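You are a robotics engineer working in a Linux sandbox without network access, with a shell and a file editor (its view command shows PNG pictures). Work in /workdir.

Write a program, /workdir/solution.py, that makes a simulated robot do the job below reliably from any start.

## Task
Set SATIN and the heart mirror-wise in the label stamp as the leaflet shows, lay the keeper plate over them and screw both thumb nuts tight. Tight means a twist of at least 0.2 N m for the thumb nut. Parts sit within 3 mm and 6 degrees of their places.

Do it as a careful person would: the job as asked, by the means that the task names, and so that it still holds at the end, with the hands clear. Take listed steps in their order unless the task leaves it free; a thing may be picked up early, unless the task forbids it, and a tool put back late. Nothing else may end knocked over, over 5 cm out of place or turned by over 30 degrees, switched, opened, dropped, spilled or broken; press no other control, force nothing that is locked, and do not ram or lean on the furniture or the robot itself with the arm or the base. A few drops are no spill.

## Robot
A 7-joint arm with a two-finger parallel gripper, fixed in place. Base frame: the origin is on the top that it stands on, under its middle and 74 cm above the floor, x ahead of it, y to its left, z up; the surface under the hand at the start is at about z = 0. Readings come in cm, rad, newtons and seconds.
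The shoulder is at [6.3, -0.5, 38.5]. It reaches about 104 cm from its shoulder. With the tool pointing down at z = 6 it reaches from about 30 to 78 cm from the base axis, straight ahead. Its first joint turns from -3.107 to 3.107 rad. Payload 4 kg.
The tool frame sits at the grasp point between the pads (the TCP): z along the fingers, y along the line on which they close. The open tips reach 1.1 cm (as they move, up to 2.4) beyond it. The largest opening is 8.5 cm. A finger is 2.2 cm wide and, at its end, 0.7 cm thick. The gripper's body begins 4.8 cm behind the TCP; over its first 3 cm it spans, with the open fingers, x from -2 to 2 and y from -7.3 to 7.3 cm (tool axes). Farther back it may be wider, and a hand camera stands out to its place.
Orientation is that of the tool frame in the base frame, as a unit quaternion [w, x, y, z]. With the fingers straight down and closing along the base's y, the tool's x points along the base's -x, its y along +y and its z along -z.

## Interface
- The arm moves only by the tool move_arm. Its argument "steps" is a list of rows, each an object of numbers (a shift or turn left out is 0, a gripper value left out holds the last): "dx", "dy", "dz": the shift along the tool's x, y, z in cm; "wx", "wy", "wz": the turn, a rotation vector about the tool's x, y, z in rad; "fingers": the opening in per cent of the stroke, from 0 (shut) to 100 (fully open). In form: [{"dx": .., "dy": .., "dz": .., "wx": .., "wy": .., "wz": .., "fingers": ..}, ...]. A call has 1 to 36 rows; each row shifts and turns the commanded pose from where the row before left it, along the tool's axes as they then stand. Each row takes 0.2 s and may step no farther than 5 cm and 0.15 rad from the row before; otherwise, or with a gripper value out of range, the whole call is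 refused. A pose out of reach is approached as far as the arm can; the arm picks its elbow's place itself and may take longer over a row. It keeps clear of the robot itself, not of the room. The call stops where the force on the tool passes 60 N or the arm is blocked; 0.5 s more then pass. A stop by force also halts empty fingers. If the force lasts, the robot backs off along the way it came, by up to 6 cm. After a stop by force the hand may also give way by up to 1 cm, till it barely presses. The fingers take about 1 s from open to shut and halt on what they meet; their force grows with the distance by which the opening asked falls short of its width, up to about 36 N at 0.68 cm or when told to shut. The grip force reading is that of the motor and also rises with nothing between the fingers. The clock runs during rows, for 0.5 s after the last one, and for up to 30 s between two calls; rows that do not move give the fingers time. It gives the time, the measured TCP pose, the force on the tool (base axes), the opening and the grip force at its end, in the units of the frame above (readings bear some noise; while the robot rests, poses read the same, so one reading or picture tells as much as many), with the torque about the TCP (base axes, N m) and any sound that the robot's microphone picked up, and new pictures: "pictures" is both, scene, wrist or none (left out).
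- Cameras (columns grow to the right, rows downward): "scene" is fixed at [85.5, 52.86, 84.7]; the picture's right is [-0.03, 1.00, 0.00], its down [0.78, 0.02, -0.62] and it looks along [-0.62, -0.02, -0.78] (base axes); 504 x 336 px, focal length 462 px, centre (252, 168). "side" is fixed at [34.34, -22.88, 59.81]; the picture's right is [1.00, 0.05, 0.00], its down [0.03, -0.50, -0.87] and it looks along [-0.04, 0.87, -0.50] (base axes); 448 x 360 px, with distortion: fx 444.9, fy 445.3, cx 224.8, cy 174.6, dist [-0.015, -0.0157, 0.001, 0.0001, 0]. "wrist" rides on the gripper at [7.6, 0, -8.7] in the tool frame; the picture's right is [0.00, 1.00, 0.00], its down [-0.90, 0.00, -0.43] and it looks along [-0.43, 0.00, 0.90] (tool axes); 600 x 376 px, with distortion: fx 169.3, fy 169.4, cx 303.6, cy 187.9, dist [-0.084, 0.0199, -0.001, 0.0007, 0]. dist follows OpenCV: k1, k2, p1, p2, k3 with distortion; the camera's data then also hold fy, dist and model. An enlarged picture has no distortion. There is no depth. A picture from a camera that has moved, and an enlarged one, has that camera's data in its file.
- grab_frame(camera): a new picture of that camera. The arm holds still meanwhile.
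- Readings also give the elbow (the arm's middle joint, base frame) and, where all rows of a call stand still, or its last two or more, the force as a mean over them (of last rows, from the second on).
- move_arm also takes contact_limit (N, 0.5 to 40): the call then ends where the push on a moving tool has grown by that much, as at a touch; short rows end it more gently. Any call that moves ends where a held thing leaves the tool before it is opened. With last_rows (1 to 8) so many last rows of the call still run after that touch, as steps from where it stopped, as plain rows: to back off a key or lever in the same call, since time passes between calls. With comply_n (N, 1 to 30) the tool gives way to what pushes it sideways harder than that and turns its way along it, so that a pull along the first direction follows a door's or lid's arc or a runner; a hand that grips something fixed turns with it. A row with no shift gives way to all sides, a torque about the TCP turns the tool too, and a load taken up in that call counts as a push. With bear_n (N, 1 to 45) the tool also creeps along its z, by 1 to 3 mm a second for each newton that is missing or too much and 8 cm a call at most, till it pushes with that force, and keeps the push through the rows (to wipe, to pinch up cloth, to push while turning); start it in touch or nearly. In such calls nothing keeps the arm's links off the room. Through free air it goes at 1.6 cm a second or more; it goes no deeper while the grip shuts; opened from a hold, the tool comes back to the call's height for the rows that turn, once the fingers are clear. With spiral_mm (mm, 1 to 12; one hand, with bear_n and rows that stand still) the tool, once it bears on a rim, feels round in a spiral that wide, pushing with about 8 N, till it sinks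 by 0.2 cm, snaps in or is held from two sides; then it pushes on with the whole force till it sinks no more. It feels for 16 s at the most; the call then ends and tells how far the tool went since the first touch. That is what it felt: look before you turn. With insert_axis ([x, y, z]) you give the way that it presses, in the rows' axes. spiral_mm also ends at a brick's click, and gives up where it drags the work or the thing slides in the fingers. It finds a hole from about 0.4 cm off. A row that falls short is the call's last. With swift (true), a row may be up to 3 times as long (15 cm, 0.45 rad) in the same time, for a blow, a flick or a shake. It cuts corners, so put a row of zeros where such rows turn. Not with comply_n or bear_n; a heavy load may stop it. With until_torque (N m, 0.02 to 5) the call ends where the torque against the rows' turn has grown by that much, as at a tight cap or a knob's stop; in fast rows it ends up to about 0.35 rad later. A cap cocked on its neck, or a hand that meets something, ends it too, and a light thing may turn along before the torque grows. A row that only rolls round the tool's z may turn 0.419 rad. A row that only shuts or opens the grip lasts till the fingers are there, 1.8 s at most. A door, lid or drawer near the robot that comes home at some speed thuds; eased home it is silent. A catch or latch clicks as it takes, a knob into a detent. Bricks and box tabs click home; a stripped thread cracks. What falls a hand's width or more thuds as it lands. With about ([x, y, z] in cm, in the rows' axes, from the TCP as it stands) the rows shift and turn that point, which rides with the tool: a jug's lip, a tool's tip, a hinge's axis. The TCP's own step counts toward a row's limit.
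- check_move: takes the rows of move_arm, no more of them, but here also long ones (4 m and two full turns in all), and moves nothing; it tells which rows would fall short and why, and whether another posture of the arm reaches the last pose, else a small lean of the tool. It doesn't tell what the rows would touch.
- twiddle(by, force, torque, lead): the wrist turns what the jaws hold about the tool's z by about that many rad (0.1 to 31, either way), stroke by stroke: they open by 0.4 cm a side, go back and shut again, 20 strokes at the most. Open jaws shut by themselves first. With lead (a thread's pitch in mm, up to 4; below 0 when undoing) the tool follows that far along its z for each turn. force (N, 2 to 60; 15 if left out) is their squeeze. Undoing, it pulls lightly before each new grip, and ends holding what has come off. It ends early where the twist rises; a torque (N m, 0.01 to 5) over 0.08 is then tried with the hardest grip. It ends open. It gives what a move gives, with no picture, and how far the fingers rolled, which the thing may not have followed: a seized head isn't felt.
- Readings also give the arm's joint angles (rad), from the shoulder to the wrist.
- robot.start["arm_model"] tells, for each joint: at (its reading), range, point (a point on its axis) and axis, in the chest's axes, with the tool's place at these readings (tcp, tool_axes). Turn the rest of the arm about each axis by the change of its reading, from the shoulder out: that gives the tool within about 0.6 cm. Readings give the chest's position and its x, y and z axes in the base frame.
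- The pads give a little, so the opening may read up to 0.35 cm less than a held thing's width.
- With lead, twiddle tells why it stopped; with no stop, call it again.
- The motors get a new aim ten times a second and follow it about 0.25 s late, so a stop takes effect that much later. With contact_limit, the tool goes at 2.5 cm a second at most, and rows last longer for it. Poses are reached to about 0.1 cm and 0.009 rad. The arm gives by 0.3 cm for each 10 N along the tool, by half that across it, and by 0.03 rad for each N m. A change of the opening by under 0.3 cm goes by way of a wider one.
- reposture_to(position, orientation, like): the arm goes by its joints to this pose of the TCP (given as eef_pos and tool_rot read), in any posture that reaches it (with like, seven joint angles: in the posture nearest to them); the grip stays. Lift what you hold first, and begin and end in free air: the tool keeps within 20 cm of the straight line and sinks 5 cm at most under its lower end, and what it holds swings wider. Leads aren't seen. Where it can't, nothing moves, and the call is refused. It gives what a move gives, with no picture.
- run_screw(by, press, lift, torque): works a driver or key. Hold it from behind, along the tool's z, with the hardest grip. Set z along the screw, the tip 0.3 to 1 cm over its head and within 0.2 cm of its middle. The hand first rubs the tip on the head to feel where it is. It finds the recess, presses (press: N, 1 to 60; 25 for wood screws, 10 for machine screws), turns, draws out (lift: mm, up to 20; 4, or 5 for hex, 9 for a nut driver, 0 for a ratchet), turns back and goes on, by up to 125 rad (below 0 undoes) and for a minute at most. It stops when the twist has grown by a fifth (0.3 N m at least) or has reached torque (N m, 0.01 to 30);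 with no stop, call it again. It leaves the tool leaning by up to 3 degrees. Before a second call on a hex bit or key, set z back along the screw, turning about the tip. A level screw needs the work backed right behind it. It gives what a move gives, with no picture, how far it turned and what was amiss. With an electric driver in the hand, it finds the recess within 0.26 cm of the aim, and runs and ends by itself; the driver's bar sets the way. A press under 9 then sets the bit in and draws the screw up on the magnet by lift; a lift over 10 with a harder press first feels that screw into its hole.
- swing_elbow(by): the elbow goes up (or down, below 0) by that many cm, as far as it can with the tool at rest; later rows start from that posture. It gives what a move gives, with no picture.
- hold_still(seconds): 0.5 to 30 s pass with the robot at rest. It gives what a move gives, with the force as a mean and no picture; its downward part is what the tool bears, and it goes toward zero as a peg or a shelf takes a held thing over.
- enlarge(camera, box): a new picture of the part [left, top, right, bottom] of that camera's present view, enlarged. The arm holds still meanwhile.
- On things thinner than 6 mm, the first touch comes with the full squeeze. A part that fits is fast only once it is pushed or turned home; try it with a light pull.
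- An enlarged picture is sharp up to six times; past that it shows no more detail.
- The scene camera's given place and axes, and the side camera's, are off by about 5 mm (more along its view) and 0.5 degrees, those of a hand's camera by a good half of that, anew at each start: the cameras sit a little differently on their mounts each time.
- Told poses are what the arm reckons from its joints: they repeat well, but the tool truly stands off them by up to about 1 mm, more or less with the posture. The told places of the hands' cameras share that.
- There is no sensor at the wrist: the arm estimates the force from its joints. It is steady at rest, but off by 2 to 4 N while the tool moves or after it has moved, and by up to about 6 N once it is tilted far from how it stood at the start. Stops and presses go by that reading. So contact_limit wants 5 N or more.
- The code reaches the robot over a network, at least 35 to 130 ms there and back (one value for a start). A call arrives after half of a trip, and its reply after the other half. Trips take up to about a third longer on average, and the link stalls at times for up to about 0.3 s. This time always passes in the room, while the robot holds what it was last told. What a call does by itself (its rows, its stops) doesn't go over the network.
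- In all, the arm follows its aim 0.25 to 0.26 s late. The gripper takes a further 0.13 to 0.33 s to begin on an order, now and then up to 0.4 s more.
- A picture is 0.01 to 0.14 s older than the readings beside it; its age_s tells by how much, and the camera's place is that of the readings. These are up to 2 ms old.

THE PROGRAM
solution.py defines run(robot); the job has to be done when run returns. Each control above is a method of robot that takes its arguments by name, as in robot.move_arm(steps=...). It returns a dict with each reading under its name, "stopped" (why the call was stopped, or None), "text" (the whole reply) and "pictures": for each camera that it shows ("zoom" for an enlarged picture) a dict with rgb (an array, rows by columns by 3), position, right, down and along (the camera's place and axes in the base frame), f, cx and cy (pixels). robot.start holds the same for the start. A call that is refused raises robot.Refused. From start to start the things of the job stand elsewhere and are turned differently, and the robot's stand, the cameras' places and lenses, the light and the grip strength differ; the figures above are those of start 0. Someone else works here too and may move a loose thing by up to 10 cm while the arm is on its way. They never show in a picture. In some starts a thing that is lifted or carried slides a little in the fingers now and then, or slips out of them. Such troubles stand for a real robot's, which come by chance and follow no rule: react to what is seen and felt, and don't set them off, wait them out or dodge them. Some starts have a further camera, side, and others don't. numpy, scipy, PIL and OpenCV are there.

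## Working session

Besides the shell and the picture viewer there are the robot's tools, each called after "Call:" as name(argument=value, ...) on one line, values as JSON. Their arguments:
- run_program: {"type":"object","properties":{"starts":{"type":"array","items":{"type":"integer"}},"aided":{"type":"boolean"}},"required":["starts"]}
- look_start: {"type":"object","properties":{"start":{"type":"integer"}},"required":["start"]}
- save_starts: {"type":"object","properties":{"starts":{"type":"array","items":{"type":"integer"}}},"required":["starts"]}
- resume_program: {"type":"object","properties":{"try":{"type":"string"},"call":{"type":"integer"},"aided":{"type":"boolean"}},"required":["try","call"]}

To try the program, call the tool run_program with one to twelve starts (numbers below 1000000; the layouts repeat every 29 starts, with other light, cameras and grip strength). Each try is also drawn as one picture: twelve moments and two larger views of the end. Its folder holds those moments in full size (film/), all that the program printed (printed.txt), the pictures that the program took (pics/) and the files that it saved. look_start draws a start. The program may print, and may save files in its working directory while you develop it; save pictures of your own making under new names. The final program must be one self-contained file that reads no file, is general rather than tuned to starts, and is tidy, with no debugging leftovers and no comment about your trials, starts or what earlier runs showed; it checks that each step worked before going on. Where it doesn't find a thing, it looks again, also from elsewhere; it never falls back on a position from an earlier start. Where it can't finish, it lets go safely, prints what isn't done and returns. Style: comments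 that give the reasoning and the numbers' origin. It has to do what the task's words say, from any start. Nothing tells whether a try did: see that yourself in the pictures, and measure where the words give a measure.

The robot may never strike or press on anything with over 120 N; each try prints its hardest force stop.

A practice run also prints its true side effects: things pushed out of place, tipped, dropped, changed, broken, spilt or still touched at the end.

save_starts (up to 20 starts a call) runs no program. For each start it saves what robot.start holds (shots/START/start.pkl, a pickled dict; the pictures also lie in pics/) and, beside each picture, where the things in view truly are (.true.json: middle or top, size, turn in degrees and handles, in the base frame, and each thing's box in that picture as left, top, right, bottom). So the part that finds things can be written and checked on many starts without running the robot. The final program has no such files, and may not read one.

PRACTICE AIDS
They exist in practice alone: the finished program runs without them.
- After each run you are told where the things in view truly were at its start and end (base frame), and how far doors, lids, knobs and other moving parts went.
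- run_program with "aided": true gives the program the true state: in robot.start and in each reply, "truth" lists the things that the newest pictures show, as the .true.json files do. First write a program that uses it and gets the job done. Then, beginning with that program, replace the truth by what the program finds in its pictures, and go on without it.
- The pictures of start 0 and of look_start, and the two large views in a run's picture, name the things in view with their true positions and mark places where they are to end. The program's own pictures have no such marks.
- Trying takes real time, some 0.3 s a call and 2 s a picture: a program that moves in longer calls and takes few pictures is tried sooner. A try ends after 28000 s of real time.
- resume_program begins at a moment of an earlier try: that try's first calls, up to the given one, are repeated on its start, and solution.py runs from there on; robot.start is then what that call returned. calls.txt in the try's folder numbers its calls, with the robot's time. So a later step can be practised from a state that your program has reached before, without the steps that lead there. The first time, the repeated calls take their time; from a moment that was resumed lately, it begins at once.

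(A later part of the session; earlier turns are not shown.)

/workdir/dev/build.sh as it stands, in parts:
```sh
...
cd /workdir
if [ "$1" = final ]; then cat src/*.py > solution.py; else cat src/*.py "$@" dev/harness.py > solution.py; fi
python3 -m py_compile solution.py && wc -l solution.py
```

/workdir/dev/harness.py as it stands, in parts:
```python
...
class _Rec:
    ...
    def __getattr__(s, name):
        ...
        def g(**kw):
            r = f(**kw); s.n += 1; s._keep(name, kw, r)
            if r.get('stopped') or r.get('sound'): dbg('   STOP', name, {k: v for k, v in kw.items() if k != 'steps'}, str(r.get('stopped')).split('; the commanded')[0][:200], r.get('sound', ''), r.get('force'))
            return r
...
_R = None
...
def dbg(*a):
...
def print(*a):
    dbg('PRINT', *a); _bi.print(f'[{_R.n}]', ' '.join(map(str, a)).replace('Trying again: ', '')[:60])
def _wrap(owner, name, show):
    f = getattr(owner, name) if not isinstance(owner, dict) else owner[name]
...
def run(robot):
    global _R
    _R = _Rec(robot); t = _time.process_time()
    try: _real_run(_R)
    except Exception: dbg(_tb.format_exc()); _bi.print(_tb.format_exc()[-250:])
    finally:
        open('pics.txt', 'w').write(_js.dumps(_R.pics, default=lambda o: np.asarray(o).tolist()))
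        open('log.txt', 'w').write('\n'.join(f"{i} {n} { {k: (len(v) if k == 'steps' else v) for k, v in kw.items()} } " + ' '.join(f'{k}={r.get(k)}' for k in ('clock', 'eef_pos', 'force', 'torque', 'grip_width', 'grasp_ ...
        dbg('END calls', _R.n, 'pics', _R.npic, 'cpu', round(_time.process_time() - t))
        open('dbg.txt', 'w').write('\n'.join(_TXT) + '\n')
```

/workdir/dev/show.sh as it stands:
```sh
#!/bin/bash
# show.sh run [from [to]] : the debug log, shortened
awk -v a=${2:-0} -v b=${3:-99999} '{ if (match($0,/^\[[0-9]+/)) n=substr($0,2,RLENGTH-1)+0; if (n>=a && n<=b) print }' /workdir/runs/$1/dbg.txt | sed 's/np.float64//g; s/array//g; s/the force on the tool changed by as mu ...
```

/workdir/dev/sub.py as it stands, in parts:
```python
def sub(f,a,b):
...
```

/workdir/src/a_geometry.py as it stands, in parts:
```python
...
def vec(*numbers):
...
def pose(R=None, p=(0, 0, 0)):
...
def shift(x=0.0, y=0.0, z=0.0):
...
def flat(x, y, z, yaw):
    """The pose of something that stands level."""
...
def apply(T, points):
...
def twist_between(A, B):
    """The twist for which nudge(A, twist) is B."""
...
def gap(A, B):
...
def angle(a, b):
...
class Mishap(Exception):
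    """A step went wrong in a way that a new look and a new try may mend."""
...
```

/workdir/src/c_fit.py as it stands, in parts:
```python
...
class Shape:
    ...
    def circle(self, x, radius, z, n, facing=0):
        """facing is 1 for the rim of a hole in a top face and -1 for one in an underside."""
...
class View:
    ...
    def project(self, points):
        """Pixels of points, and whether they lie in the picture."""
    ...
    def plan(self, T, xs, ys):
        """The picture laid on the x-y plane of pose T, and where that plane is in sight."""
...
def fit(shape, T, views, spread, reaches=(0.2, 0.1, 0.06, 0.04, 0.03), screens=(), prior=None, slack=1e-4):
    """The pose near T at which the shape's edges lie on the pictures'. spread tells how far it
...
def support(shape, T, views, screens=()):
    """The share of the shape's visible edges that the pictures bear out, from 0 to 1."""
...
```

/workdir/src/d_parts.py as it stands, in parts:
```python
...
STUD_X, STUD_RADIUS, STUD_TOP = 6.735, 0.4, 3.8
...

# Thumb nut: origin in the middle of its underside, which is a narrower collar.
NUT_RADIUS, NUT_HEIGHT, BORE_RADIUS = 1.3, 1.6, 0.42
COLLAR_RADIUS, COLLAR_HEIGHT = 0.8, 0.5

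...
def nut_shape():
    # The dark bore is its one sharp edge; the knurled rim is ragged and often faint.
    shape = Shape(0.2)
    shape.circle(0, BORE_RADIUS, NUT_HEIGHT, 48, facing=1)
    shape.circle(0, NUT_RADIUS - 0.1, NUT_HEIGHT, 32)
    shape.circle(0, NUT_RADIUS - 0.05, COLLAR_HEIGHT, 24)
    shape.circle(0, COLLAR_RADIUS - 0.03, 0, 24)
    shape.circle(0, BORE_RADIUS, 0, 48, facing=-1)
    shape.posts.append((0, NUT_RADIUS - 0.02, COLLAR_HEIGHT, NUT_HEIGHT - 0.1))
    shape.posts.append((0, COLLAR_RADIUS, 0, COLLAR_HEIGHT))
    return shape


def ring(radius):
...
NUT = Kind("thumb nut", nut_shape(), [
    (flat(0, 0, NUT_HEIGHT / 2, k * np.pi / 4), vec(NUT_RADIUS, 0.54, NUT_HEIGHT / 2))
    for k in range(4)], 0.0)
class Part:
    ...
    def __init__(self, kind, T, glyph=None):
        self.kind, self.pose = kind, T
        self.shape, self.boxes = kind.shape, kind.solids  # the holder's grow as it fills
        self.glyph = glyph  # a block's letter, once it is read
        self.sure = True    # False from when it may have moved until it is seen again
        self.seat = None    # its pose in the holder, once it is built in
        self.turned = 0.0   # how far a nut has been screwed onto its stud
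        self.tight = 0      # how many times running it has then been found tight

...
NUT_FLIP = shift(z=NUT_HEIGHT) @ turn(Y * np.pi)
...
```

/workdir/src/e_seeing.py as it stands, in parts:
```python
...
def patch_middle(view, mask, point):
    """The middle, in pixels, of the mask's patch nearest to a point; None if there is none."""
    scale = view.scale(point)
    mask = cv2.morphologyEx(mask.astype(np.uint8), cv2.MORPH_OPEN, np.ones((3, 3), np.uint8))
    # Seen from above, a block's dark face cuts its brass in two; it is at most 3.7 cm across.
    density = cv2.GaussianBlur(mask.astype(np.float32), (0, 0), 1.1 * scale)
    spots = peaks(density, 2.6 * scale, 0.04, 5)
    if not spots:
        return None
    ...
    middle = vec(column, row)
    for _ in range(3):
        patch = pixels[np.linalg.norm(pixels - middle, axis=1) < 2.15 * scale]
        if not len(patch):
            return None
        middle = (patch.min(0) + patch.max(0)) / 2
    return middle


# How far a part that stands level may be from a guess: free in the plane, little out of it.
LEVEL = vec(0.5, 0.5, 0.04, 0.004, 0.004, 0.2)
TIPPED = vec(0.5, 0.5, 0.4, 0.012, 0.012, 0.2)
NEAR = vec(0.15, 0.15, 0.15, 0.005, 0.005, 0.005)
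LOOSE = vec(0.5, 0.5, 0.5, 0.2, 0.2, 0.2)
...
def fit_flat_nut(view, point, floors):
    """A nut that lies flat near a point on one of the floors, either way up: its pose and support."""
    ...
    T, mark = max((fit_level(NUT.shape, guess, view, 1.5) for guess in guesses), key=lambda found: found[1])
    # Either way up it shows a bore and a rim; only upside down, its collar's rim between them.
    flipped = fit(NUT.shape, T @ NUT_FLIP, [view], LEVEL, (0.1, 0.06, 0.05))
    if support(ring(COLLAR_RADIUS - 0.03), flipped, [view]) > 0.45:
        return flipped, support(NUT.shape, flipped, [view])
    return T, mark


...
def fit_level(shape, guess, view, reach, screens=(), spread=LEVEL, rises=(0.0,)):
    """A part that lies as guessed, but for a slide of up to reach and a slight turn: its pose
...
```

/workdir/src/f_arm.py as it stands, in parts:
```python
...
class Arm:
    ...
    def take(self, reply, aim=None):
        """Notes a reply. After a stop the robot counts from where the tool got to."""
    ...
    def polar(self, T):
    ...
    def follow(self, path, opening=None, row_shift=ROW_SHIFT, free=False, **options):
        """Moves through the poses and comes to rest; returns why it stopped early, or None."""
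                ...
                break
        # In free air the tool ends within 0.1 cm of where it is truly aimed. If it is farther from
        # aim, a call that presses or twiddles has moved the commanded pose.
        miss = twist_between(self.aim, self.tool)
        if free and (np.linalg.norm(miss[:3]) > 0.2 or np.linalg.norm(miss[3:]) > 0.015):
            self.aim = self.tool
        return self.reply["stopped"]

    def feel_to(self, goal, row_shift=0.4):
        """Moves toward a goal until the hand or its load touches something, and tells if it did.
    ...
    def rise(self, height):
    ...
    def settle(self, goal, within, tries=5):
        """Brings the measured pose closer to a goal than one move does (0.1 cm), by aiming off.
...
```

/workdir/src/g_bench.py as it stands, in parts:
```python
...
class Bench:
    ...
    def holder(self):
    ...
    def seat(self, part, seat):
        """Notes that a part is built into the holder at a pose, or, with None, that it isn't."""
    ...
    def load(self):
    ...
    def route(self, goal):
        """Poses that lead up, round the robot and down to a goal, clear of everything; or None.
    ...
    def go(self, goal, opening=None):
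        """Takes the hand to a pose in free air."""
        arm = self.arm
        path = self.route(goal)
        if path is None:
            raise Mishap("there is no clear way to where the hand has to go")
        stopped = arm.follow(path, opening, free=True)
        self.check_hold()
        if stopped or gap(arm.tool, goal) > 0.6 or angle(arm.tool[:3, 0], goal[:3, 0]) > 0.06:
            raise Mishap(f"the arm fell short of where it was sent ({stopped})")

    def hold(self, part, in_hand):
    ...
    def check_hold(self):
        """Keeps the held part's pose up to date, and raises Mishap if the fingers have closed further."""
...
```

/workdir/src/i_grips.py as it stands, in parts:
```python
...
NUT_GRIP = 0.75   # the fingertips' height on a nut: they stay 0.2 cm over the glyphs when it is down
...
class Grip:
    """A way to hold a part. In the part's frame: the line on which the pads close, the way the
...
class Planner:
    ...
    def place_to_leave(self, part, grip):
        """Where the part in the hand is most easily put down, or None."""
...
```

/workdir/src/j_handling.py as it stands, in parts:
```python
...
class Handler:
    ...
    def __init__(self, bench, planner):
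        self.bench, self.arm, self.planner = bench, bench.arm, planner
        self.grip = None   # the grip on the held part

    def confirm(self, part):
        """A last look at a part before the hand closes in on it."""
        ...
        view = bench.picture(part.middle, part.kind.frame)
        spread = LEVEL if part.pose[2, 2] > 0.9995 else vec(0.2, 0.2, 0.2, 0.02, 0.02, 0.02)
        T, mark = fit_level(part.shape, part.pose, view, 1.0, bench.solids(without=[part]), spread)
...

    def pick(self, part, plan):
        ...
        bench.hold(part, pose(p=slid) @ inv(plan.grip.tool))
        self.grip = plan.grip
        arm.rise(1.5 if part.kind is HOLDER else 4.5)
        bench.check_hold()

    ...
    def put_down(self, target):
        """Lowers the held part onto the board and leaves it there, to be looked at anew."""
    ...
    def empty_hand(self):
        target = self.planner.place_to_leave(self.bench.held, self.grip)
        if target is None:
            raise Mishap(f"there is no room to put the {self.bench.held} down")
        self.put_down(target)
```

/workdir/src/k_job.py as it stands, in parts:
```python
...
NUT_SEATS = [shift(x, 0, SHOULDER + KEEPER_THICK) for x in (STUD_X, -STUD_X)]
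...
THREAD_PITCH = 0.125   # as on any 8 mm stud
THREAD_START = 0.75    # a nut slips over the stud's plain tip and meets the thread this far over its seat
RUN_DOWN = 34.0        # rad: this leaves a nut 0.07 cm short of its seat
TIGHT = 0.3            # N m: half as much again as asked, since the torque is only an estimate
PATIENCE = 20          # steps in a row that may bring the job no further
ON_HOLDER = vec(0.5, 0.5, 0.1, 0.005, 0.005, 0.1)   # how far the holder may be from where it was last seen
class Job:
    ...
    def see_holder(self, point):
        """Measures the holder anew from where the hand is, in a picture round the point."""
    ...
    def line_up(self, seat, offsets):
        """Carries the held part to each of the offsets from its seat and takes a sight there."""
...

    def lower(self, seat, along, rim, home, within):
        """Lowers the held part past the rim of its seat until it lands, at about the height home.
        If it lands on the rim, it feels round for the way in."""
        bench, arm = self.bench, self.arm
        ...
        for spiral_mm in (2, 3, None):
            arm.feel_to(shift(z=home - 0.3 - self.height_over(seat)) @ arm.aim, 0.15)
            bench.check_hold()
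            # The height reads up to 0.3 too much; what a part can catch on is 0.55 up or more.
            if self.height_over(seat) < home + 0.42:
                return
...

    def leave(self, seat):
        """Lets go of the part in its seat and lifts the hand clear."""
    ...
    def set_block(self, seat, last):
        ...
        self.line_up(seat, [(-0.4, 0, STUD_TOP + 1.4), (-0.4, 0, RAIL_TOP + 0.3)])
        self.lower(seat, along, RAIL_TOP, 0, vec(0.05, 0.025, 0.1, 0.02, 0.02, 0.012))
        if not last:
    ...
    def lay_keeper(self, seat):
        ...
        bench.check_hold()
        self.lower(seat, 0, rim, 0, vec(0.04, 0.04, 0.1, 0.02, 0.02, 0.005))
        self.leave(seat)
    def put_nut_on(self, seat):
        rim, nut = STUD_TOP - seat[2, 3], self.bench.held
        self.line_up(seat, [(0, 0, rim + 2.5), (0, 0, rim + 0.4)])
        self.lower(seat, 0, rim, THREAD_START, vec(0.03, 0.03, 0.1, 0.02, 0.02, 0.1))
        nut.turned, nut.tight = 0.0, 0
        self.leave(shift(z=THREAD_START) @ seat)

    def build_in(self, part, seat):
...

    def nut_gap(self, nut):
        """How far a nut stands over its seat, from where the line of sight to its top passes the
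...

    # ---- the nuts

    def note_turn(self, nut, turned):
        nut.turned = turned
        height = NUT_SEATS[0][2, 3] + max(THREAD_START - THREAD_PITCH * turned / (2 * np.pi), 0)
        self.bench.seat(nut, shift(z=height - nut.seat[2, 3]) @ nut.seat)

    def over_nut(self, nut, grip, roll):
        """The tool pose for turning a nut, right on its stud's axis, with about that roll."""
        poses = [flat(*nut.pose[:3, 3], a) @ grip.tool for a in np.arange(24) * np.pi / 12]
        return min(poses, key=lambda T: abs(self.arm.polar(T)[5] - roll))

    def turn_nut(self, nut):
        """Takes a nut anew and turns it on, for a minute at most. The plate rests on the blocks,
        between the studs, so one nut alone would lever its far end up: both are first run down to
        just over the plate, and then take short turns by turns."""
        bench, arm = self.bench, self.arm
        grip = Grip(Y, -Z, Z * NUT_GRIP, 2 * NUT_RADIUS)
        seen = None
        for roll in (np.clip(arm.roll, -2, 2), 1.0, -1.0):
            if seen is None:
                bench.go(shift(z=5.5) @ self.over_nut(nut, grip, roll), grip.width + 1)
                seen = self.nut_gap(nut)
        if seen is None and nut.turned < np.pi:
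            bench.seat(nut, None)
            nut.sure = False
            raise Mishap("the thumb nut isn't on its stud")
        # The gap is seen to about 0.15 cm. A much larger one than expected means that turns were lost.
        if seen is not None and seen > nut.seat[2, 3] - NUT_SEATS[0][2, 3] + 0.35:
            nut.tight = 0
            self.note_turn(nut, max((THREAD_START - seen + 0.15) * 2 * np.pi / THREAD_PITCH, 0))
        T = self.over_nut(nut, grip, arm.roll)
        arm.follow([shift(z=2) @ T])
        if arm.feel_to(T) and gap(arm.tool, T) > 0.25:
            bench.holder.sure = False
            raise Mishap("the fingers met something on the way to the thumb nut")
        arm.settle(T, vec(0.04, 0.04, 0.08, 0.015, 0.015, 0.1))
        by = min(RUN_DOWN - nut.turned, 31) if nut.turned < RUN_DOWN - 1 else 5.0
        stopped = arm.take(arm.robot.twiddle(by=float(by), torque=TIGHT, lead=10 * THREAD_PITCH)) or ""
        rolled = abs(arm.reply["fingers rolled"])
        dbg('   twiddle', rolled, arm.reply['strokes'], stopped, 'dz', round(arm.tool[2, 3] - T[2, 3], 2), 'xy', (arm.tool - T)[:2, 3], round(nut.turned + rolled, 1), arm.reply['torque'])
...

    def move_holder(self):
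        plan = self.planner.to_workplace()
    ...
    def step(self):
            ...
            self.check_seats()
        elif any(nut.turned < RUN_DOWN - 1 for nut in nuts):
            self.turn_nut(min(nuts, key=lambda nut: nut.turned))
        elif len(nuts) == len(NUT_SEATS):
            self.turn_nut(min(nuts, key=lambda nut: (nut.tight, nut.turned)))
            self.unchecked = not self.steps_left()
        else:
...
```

```bash
cd /workdir; W=200 dev/show.sh 015_start2 277 440 | grep -E "examine|plan|PRINT|confirm|picked|any" | cut -c1-215 | head -40; grep -E "^(29[2-6]|30[7-9]|31[01]|389|39[0-3]) " runs/015_start2/log.txt | cut -c1-190
```

```text
[277 438s] PRINT Trying again: the keeper plate slipped out of the fingers.
[280 441s] examine keeper plate [54.1 11.8 1.7] -> None 
[289 458s] any [50.17 2.77 2.55] yaw 17.3 tilt 19.7 0.82
[289 458s] examine keeper plate [50.3 2.8 2.9] -> keeper plate [50.17 2.77 2.55] yaw 17.3 tilt 19.7 | true keeper plate off [-0. -0.01 0.11] yaw -163.0 tilt 20
[289 458s] plan keeper plate ((1.26), 6.0, 0.0, 'pick', ([ 0.078, 44.087, 4.538, -0.335, -0.079, 0.223]), 'place', ([ 0.463, 71.121, 3.812, 0. , 0. , 0.061]), 'tilt', 0.0)
[291 466s] confirm keeper plate 0.9 | true keeper plate off [0.05 0.04 0.08] yaw -163.0 tilt 20
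[296 475s] PRINT Trying again: the fingers missed the keeper plate.
[303 491s] any [50.77 1.03 2.6 ] yaw 18.8 tilt 21.6 0.82
[303 491s] examine keeper plate [50.2 2.8 2.5] -> keeper plate [50.77 1.03 2.6 ] yaw 18.8 tilt 21.6 | true keeper plate off [-0. 0.04 0.06] yaw -161.0 tilt 22
[303 491s] plan keeper plate ((1.43), 6.0, 0.0, 'pick', ([ 0.04 , 44.574, 4.56 , -0.363, -0.098, 0.29 ]), 'place', ([ 0.463, 71.121, 3.812, 0. , 0. , 0.061]), 'tilt', 0.0)
[305 499s] confirm keeper plate 0.89 | true keeper plate off [0.03 0.04 0.01] yaw -161.0 tilt 22
[311 509s] PRINT Trying again: the fingers missed the keeper plate.
[318 525s] any [50.01 3.51 1.76] yaw 12.0 tilt 0.1 0.9
[318 525s] examine keeper plate [50.8 1. 2.5] -> keeper plate [50.01 3.51 1.76] yaw 12.0 tilt 0.1 | true keeper plate off [0.11 0.01 0.01] yaw -168.0 tilt 0
[318 525s] plan keeper plate ((0.48), 6.0, 0.0, 'pick', ([ 0.08 , 44.155, 3.605, 0.001, 0.001, 0.13 ]), 'place', ([ 0.399, 51.636, 7.199, -0. , -0.008, -0.749]), 'tilt', 0.01)
[320 532s] confirm keeper plate 0.87 | true keeper plate off [ 0.1 -0.03 0.02] yaw -168.0 tilt 0
[325 540s] picked keeper plate 4.57 21.8
[343 562s] plan thumb nut ((0.0), 4.0, 0.0, 'pick', ([-0.243, 27.404, 4.362, 0. , -0. , 0.243]), 'place', ([ 0.497, 46.905, 8.453, -0. , -0.008, 0.2 ]), 'tilt', 0.01)
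[345 566s] confirm thumb nut 0.8 | true thumb nut off [ 0. -0.04 0.03] yaw 23.0 tilt 0
[350 573s] picked thumb nut 2.41 21.4
[386 758s] plan thumb nut ((0.0), 4.0, 0.0, 'pick', ([ 0.277, 36.222, 4.359, -0. , -0. , 0.246]), 'place', ([ 0.318, 56.749, 8.562, -0.003, -0.007, -0.149]), 'tilt', 0.01)
[388 763s] confirm thumb nut 0.78 | true thumb nut off [-0.01 0.03 0.02] yaw 167.0 tilt 0
[393 772s] PRINT Trying again: the fingers missed the thumb nut.
[395 773s] examine thumb nut [40.8 9.8 1.2] -> None 
[399 779s] examine thumb nut [35.2 2.5 1.2] -> thumb nut [35.27 2.56 1.21] yaw -0.0 tilt 0.0 | true thumb nut off [ 0.07 -0.04 0.01] yaw 166.0 tilt 0
[399 779s] plan thumb nut ((0.0), 4.0, 0.0, 'pick', ([ 0.087, 29.378, 4.358, -0. , 0. , -0.087]), 'place', ([ 0.318, 56.749, 8.562, -0.003, -0.007, -0.149]), 'tilt', 0.01)
[401 781s] confirm thumb nut 0.8 | true thumb nut off [-0.05 -0.03 0.02] yaw 166.0 tilt 0
[405 787s] picked thumb nut 2.52 21.6
[407 790s] PRINT Trying again: the thumb nut slipped out of the fingers.
[411 800s] examine type holder [53.6 20.1 2.9] -> type holder [53.59 20.06 2.81] yaw 159.9 tilt 0.3 | true type holder off [-0.01 -0.03 0.01] yaw 160.0 tilt 0
[413 803s] examine thumb nut [57.2 15.4 1.2] -> None 
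[417 808s] examine thumb nut [46.9 7.9 1.2] -> thumb nut [46.91 7.85 1.21] yaw -0.0 tilt 0.0 | true thumb nut off [0.11 0.05 0.01] yaw 160.0 tilt 0
[419 811s] plan thumb nut ((0.0), 4.0, 0.0, 'pick', ([ 0.19 , 41.653, 4.362, -0. , 0. , -0.19 ]), 'place', ([ 0.318, 56.784, 8.447, -0.003, 0.003, -0.143]), 'tilt', 0.0)
[421 814s] confirm thumb nut 0.77 | true thumb nut off [0.03 0.02 0.02] yaw 160.0 tilt 0
[426 822s] picked thumb nut 2.41 21.8
292 move_arm {'steps': 2} clock=467.3 eef_pos=[49.65, 4.85, 8.29] force=[-0.5, -1.1, -0.2] torque=[0.23, -0.18, 0.03] grip_width=6.01 grasp_force=0.1 stopped=None
293 move_arm {'steps': 11, 'contact_limit': 9.0} clock=470.1 eef_pos=[50.04, 3.55, 4.51] force=[0.0, -0.5, 0.5] torque=[0.25, -0.08, 0.05] grip_width=6.01 grasp_force=0.0 stopped=None
294 move_arm {'steps': 1} clock=471.8 eef_pos=[50.05, 3.59, 4.54] force=[-0.7, -0.5, 0.3] torque=[0.23, -0.15, 0.02] grip_width=0.0 grasp_force=17.6 stopped=None
295 move_arm {'steps': 1} clock=473.6 eef_pos=[50.05, 3.59, 4.54] force=[-0.9, -0.6, 0.3] torque=[0.28, -0.19, 0.01] grip_width=6.05 grasp_force=0.0 stopped=None
296 move_arm {'steps': 3} clock=474.8 eef_pos=[49.41, 5.67, 10.64] force=[-0.4, -1.8, 0.4] torque=[0.44, -0.09, 0.04] grip_width=6.05 grasp_force=0.0 stopped=None
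307 move_arm {'steps': 11, 'contact_limit': 9.0} clock=502.6 eef_pos=[50.63, 1.91, 4.49] force=[0.3, -1.2, 0.0] torque=[0.29, -0.09, 0.13] grip_width=6.05 grasp_force=0.0 stopped=None
308 move_arm {'steps': 2} clock=503.5 eef_pos=[50.6, 1.82, 4.5] force=[-0.4, -0.7, -0.7] torque=[0.22, -0.24, 0.08] grip_width=6.05 grasp_force=0.1 stopped=None
309 move_arm {'steps': 1} clock=505.4 eef_pos=[50.66, 1.85, 4.86] force=[1.9, -0.5, 5.2] torque=[0.24, 0.07, -0.06] grip_width=0.0 grasp_force=12.3 stopped=None
310 move_arm {'steps': 1} clock=507.6 eef_pos=[50.64, 1.85, 4.88] force=[0.6, -0.9, 0.2] torque=[0.34, -0.11, 0.03] grip_width=6.05 grasp_force=0.0 stopped=None
311 move_arm {'steps': 3} clock=508.8 eef_pos=[49.86, 4.1, 10.56] force=[0.4, -1.0, -1.2] torque=[0.27, -0.11, 0.0] grip_width=6.05 grasp_force=0.1 stopped=None
389 move_arm {'steps': 2} clock=764.5 eef_pos=[40.76, 9.85, 8.35] force=[-0.2, -0.9, 0.4] torque=[0.29, -0.06, 0.04] grip_width=4.03 grasp_force=0.1 stopped=None
390 move_arm {'steps': 12, 'contact_limit': 9.0} clock=767.4 eef_pos=[40.8, 9.85, 4.41] force=[-0.3, -0.2, 1.6] torque=[0.2, -0.14, 0.02] grip_width=4.03 grasp_force=0.0 stopped=None
391 move_arm {'steps': 1} clock=768.8 eef_pos=[40.81, 9.85, 4.41] force=[-0.7, 0.0, 1.8] torque=[0.14, -0.17, -0.02] grip_width=0.0 grasp_force=15.9 stopped=None
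392 move_arm {'steps': 1} clock=770.4 eef_pos=[40.81, 9.85, 4.41] force=[-0.7, 0.3, 2.0] torque=[0.07, -0.16, -0.04] grip_width=4.0 grasp_force=0.0 stopped=None
393 move_arm {'steps': 3} clock=771.5 eef_pos=[40.78, 9.88, 10.9] force=[-0.2, -0.1, 0.8] torque=[0.07, -0.03, -0.06] grip_width=4.0 grasp_force=0.1 stopped=None
```

```bash
cd /workdir; cat > /tmp/e2.py <<'E'
import sys,re; sys.path.insert(0,'dev')
from sub import sub
# nut model
sub('src/d_parts.py','COLLAR_RADIUS, COLLAR_HEIGHT = 0.8, 0.5','COLLAR_RADIUS, COLLAR_HEIGHT, CHAMFER_RADIUS = 0.82, 0.5, 0.5')
sub('src/d_parts.py','# Thumb nut: origin in the middle of its underside, which is a narrower collar.','# Thumb nut: origin in the middle of its underside, a narrower collar in which the bore is chamfered.')
sub('src/d_parts.py','''    shape.circle(0, COLLAR_RADIUS - 0.03, 0, 24)
    shape.circle(0, BORE_RADIUS, 0, 48, facing=-1)''','''    shape.circle(0, COLLAR_RADIUS, 0, 24)
    shape.circle(0, CHAMFER_RADIUS, 0, 48, facing=-1)''')
sub('src/d_parts.py','''        self.turned = 0.0   # how far a nut has been screwed onto its stud
        self.tight = 0      # how many times running it has then been found tight''','''        self.turns = 0      # how many times a nut has been turned on its stud
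        self.tight = 0      # and how many of those ended at the full torque''')
sub('src/e_seeing.py','''    # Either way up it shows a bore and a rim; only upside down, its collar's rim between them.
    flipped = fit(NUT.shape, T @ NUT_FLIP, [view], LEVEL, (0.1, 0.06, 0.05))
    if support(ring(COLLAR_RADIUS - 0.03), flipped, [view]) > 0.45:
        return flipped, support(NUT.shape, flipped, [view])
''','''    # Either way up it shows a bore and a rim. Between them its top is plain, with no support at
    # all for a ring; upside down the collar's rim gives 0.5 and more.
    if support(ring(COLLAR_RADIUS), T @ NUT_FLIP, [view]) > 0.25:
        T = fit(NUT.shape, T @ NUT_FLIP, [view], LEVEL, (0.1, 0.06, 0.05))
        return T, support(NUT.shape, T, [view])
''')
sub('src/j_handling.py','''        spread = LEVEL if part.pose[2, 2] > 0.9995 else vec(0.2, 0.2, 0.2, 0.02, 0.02, 0.02)''',
'''        # One picture tells little of a tumbled part's depth and tilt, so these are held.
        spread = LEVEL if abs(part.pose[2, 2]) > 0.9995 else vec(0.06, 0.06, 0.06, 0.02, 0.02, 0.02)''')
# arm
sub('src/f_arm.py','''        # In free air the tool ends within 0.1 cm of where it is truly aimed. If it is farther from
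        # aim, a call that presses or twiddles has moved the commanded pose.
        miss = twist_between(self.aim, self.tool)
        if free and (np.linalg.norm(miss[:3]) > 0.2 or np.linalg.norm(miss[3:]) > 0.015):
            self.aim = self.tool
        return self.reply["stopped"]
''','''        stopped = self.reply["stopped"]
        # In free air the tool ends within 0.1 cm of where it is truly aimed, though a new load takes
        # it a second or two. If it stays farther off, the commanded pose isn't where aim has it:
        # calls that press or twiddle move it.
        if free and self.off_aim():
            self.take(self.robot.hold_still(seconds=2), self.aim)
            if self.off_aim():
                self.aim = self.tool
        return stopped

    def off_aim(self):
        miss = twist_between(self.aim, self.tool)
        return np.linalg.norm(miss[:3]) > 0.2 or np.linalg.norm(miss[3:]) > 0.015
''')
sub('src/g_bench.py','''        path = self.route(goal)
        if path is None:
            raise Mishap("there is no clear way to where the hand has to go")
        stopped = arm.follow(path, opening, free=True)
        self.check_hold()
        if stopped or gap(arm.tool, goal) > 0.6 or angle(arm.tool[:3, 0], goal[:3, 0]) > 0.06:
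            raise Mishap(f"the arm fell short of where it was sent ({stopped})")
''','''        for _ in range(3):
            path = self.route(goal)
            if path is None:
                raise Mishap("there is no clear way to where the hand has to go")
            stopped = arm.follow(path, opening, free=True)
            self.check_hold()
            if stopped:
                raise Mishap(f"the arm was stopped on its way ({stopped})")
            if gap(arm.tool, goal) < 0.6 and angle(arm.tool[:3, 0], goal[:3, 0]) < 0.06:
                return
        raise Mishap("the arm falls short of where it is sent")
''')
# handling
sub('src/j_handling.py','''        self.grip = None   # the grip on the held part
''','''        self.grip = None         # the grip on the held part
        self.taken_from = None   # and the pose at which it lay
''')
sub('src/j_handling.py','''        self.grip = plan.grip
''','''        self.grip, self.taken_from = plan.grip, part.pose
''')
sub('src/j_handling.py','''        target = self.planner.place_to_leave(self.bench.held, self.grip)
        if target is None:
            raise Mishap(f"there is no room to put the {self.bench.held} down")
        self.put_down(target)
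''','''        """Puts the held part on a free spot or, for want of one, back where it lay."""
        target = self.planner.place_to_leave(self.bench.held, self.grip)
        self.put_down(self.taken_from if target is None else target)
''')
# job
s=open('src/k_job.py').read()
a=s.index('    def nut_gap(self, nut):'); b=s.index('    def move_holder(self):')
s=s[:a]+'''    # ---- the nuts

    def note_gap(self, nut, height):
        self.bench.seat(nut, shift(z=NUT_SEATS[0][2, 3] + height - nut.seat[2, 3]) @ nut.seat)

    def over_nut(self, nut, grip):
        """The tool pose for a grip on a nut, right on its stud's axis, with about the present roll."""
        poses = [flat(*nut.pose[:3, 3], a) @ grip.tool for a in np.arange(24) * np.pi / 12]
        return min(poses, key=lambda T: abs(self.arm.polar(T)[5] - np.clip(self.arm.roll, -2, 2)))

    def feel_gap(self, nut):
        """How far a nut stands over its seat, felt with the shut fingers on its top."""
        arm = self.arm
        self.note_gap(nut, 0)
        T = self.over_nut(nut, Grip(Y, -Z, Z * NUT_HEIGHT, 0))
        arm.grip(0)
        arm.follow([shift(z=THREAD_START + 0.8) @ T])
        arm.feel_to(shift(z=-0.6) @ T, 0.15)
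        height = arm.tool[2, 3] - T[2, 3]
        arm.rise(0.8)
        return height

    def turn_nut(self, nut):
        """Takes a nut anew and turns it on by a few strokes. The plate rests on the blocks, between
        the studs, so a nut that got ahead of the other would lever the plate's far end up."""
        bench, arm = self.bench, self.arm
        grip = Grip(Y, -Z, Z * NUT_GRIP, 2 * NUT_RADIUS)
        bench.go(shift(z=5.5) @ self.over_nut(nut, grip))
        self.see_holder(bench.holder.middle)
        height = self.feel_gap(nut)
        dbg('   gap', round(height, 2), arm.reply['force'], [round(t['centre'][2] - 6.1, 1) for t in _R.last_truth if 'nut' in t['name'] and np.linalg.norm(t['centre'] - nut.middle) < 2] if hasattr(_R, 'last_truth') else '')
        if not nut.turns and height < THREAD_START / 2:
            bench.seat(nut, None)
            nut.sure = False
            raise Mishap("the thumb nut hasn't met the thread of its stud")
        self.note_gap(nut, height)
        T = self.over_nut(nut, grip)
        arm.grip(grip.width + 1)
        if arm.feel_to(T) and gap(arm.tool, T) > 0.25:
            bench.holder.sure = False
            raise Mishap("the fingers met something on the way to the thumb nut")
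        arm.settle(T, vec(0.04, 0.04, 0.08, 0.015, 0.015, 0.1))
        # Long turns (14 rad fill one call) bring it to near the plate; then short ones, gripping hard.
        near = height < NEARLY_DOWN + 0.1
        by = 5.0 if near else min((height - NEARLY_DOWN) * 2 * np.pi / THREAD_PITCH, 14.0)
        why = arm.take(arm.robot.twiddle(by=float(by), force=60 if near else 15, torque=TIGHT, lead=10 * THREAD_PITCH))
        dbg('   twiddle', arm.reply["fingers rolled"], arm.reply['strokes'], why, 'dz', round(arm.tool[2, 3] - T[2, 3], 2), 'xy', (arm.tool - T)[:2, 3], arm.reply['torque'])
        height -= abs(arm.reply["fingers rolled"]) * THREAD_PITCH / (2 * np.pi)
        self.note_gap(nut, height)
        nut.turns += 1
        nut.tight += height < NEARLY_DOWN + 0.1 and "rose to the torque" in (why or "")
        arm.rise(5.5)

'''+s[b:]
s=s.replace('''RUN_DOWN = 34.0        # rad: this leaves a nut 0.07 cm short of its seat
''','''NEARLY_DOWN = 0.2      # a nut's height is felt to about 0.1 cm, so at this one it is still free
''')
open('src/k_job.py','w').write(s)
sub('src/k_job.py','''        rim, nut = STUD_TOP - seat[2, 3], self.bench.held
        self.line_up(seat, [(0, 0, rim + 2.5), (0, 0, rim + 0.4)])
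        self.lower(seat, 0, rim, THREAD_START, vec(0.03, 0.03, 0.1, 0.02, 0.02, 0.1))
        nut.turned, nut.tight = 0.0, 0
        self.leave(shift(z=THREAD_START) @ seat)
''','''        seat = shift(z=THREAD_START) @ seat
        rim = STUD_TOP - seat[2, 3]
        self.line_up(seat, [(0, 0, rim + 2.5), (0, 0, rim + 0.4)])
        self.lower(seat, 0, rim, vec(0.03, 0.03, 0.1, 0.02, 0.02, 0.1))
        self.leave(seat)
''')
sub('src/k_job.py','''    def lower(self, seat, along, rim, home, within):
        """Lowers the held part past the rim of its seat until it lands, at about the height home.
        If it lands on the rim, it feels round for the way in."""''','''    def lower(self, seat, along, rim, within):
        """Lowers the held part into its seat, whose rim is that high, until it lands.
        If it lands on the rim, it feels round for the way in."""''')
sub('src/k_job.py','shift(z=home - 0.3 - self','shift(z=-0.3 - self')
sub('src/k_job.py','< home + 0.42','< 0.42')
sub('src/k_job.py','RAIL_TOP, 0, vec(','RAIL_TOP, vec(')
sub('src/k_job.py','rim, 0, vec(','rim, vec(')
sub('src/k_job.py','''        elif any(nut.turned < RUN_DOWN - 1 for nut in nuts):
            self.turn_nut(min(nuts, key=lambda nut: nut.turned))
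        elif len(nuts) == len(NUT_SEATS):
            self.turn_nut(min(nuts, key=lambda nut: (nut.tight, nut.turned)))
''','''        elif len(nuts) == len(NUT_SEATS):
            self.turn_nut(min(nuts, key=lambda nut: (nut.tight, nut.turns > 0, -nut.seat[2, 3])))
''')
sub('src/k_job.py','PATIENCE = 20 ','PATIENCE = 24 ')
sub('dev/harness.py',"""'grasp_force', 'stopped'))""","""'grasp_force', 'stopped', 'joint angles'))""")
sub('dev/harness.py',"""            if r.get('stopped') or""","""            if name == 'hold_still': dbg('   WAIT', s.log[-2][2].get('eef_pos'), r['eef_pos'], s.log[-2][2].get('joint angles'), r['joint angles'], s.log[-2][2].get('text', '').split('|')[0][:0], [l for l in s.log[-2][2].get('text', '').split('\\n') if 'short' in l or 'row' in l])
            if r.get('stopped') or""")
sub('dev/harness.py',"""    dbg('PRINT', *a); _bi.print(f'[{_R.n}]', ' '.join(map(str, a)).replace('Trying again: ', '')[:60])""","""    dbg('PRINT', *a)
    if not a[0].startswith('Trying'): _bi.print(f'[{_R.n}]', sum('PRINT Trying' in t for t in _TXT), 'mishaps', a[0][:5] if a[0].startswith('Done') else a[0][:70])""")
E
python3 /tmp/e2.py; python3 dev/unused.py; dev/build.sh
cat > dev/t_flip3.py <<'E'
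exec(open('/workdir/dev/lib.py').read())
for v in load('015_start5',only=[345,349,365,383,43,45]):
    t=min((t for t in v.truth if 'nut' in t['name']),key=lambda t:np.hypot(*(v.project(vec(*t['centre']))[0]-(300,188))))
    T,m=fit_flat_nut(v,vec(*t['centre'])+(.3,.2,0),[1.2]);print(v.i,t['tilt'],round(T[2,2]),round(m,2),apply(T,NUT.middle)-t['centre'])
    if v.i==345: F=T
for v in load('015_start5',only=[347,371]):
    T,m=fit_level(NUT.shape,F,v,1.0);print('confirm',round(m,2),twist_between(F,T))
E
python3 dev/t_flip3.py
```

```text
unused ['_', '__init__', '__str__', 'run']
undefined ['_R', 'dbg']
long [1833, 2152, 2213, 2229]
2447 solution.py
43 0 1 0.9 [0.007 0.111 0.006]
45 0 1 0.88 [0.064 0.129 0.006]
345 180 -1 0.68 [ 0.097  0.025 -0.015]
349 180 -1 0.67 [ 0.073  0.035 -0.013]
365 180 -1 0.68 [ 0.106  0.003 -0.013]
383 180 -1 0.66 [ 0.113  0.024 -0.009]
confirm 0.72 [ 0.135 -0.019  0.025  0.001 -0.    -0.   ]
confirm 0.63 [ 0.128 -0.03   0.008  0.001  0.     0.   ]
```

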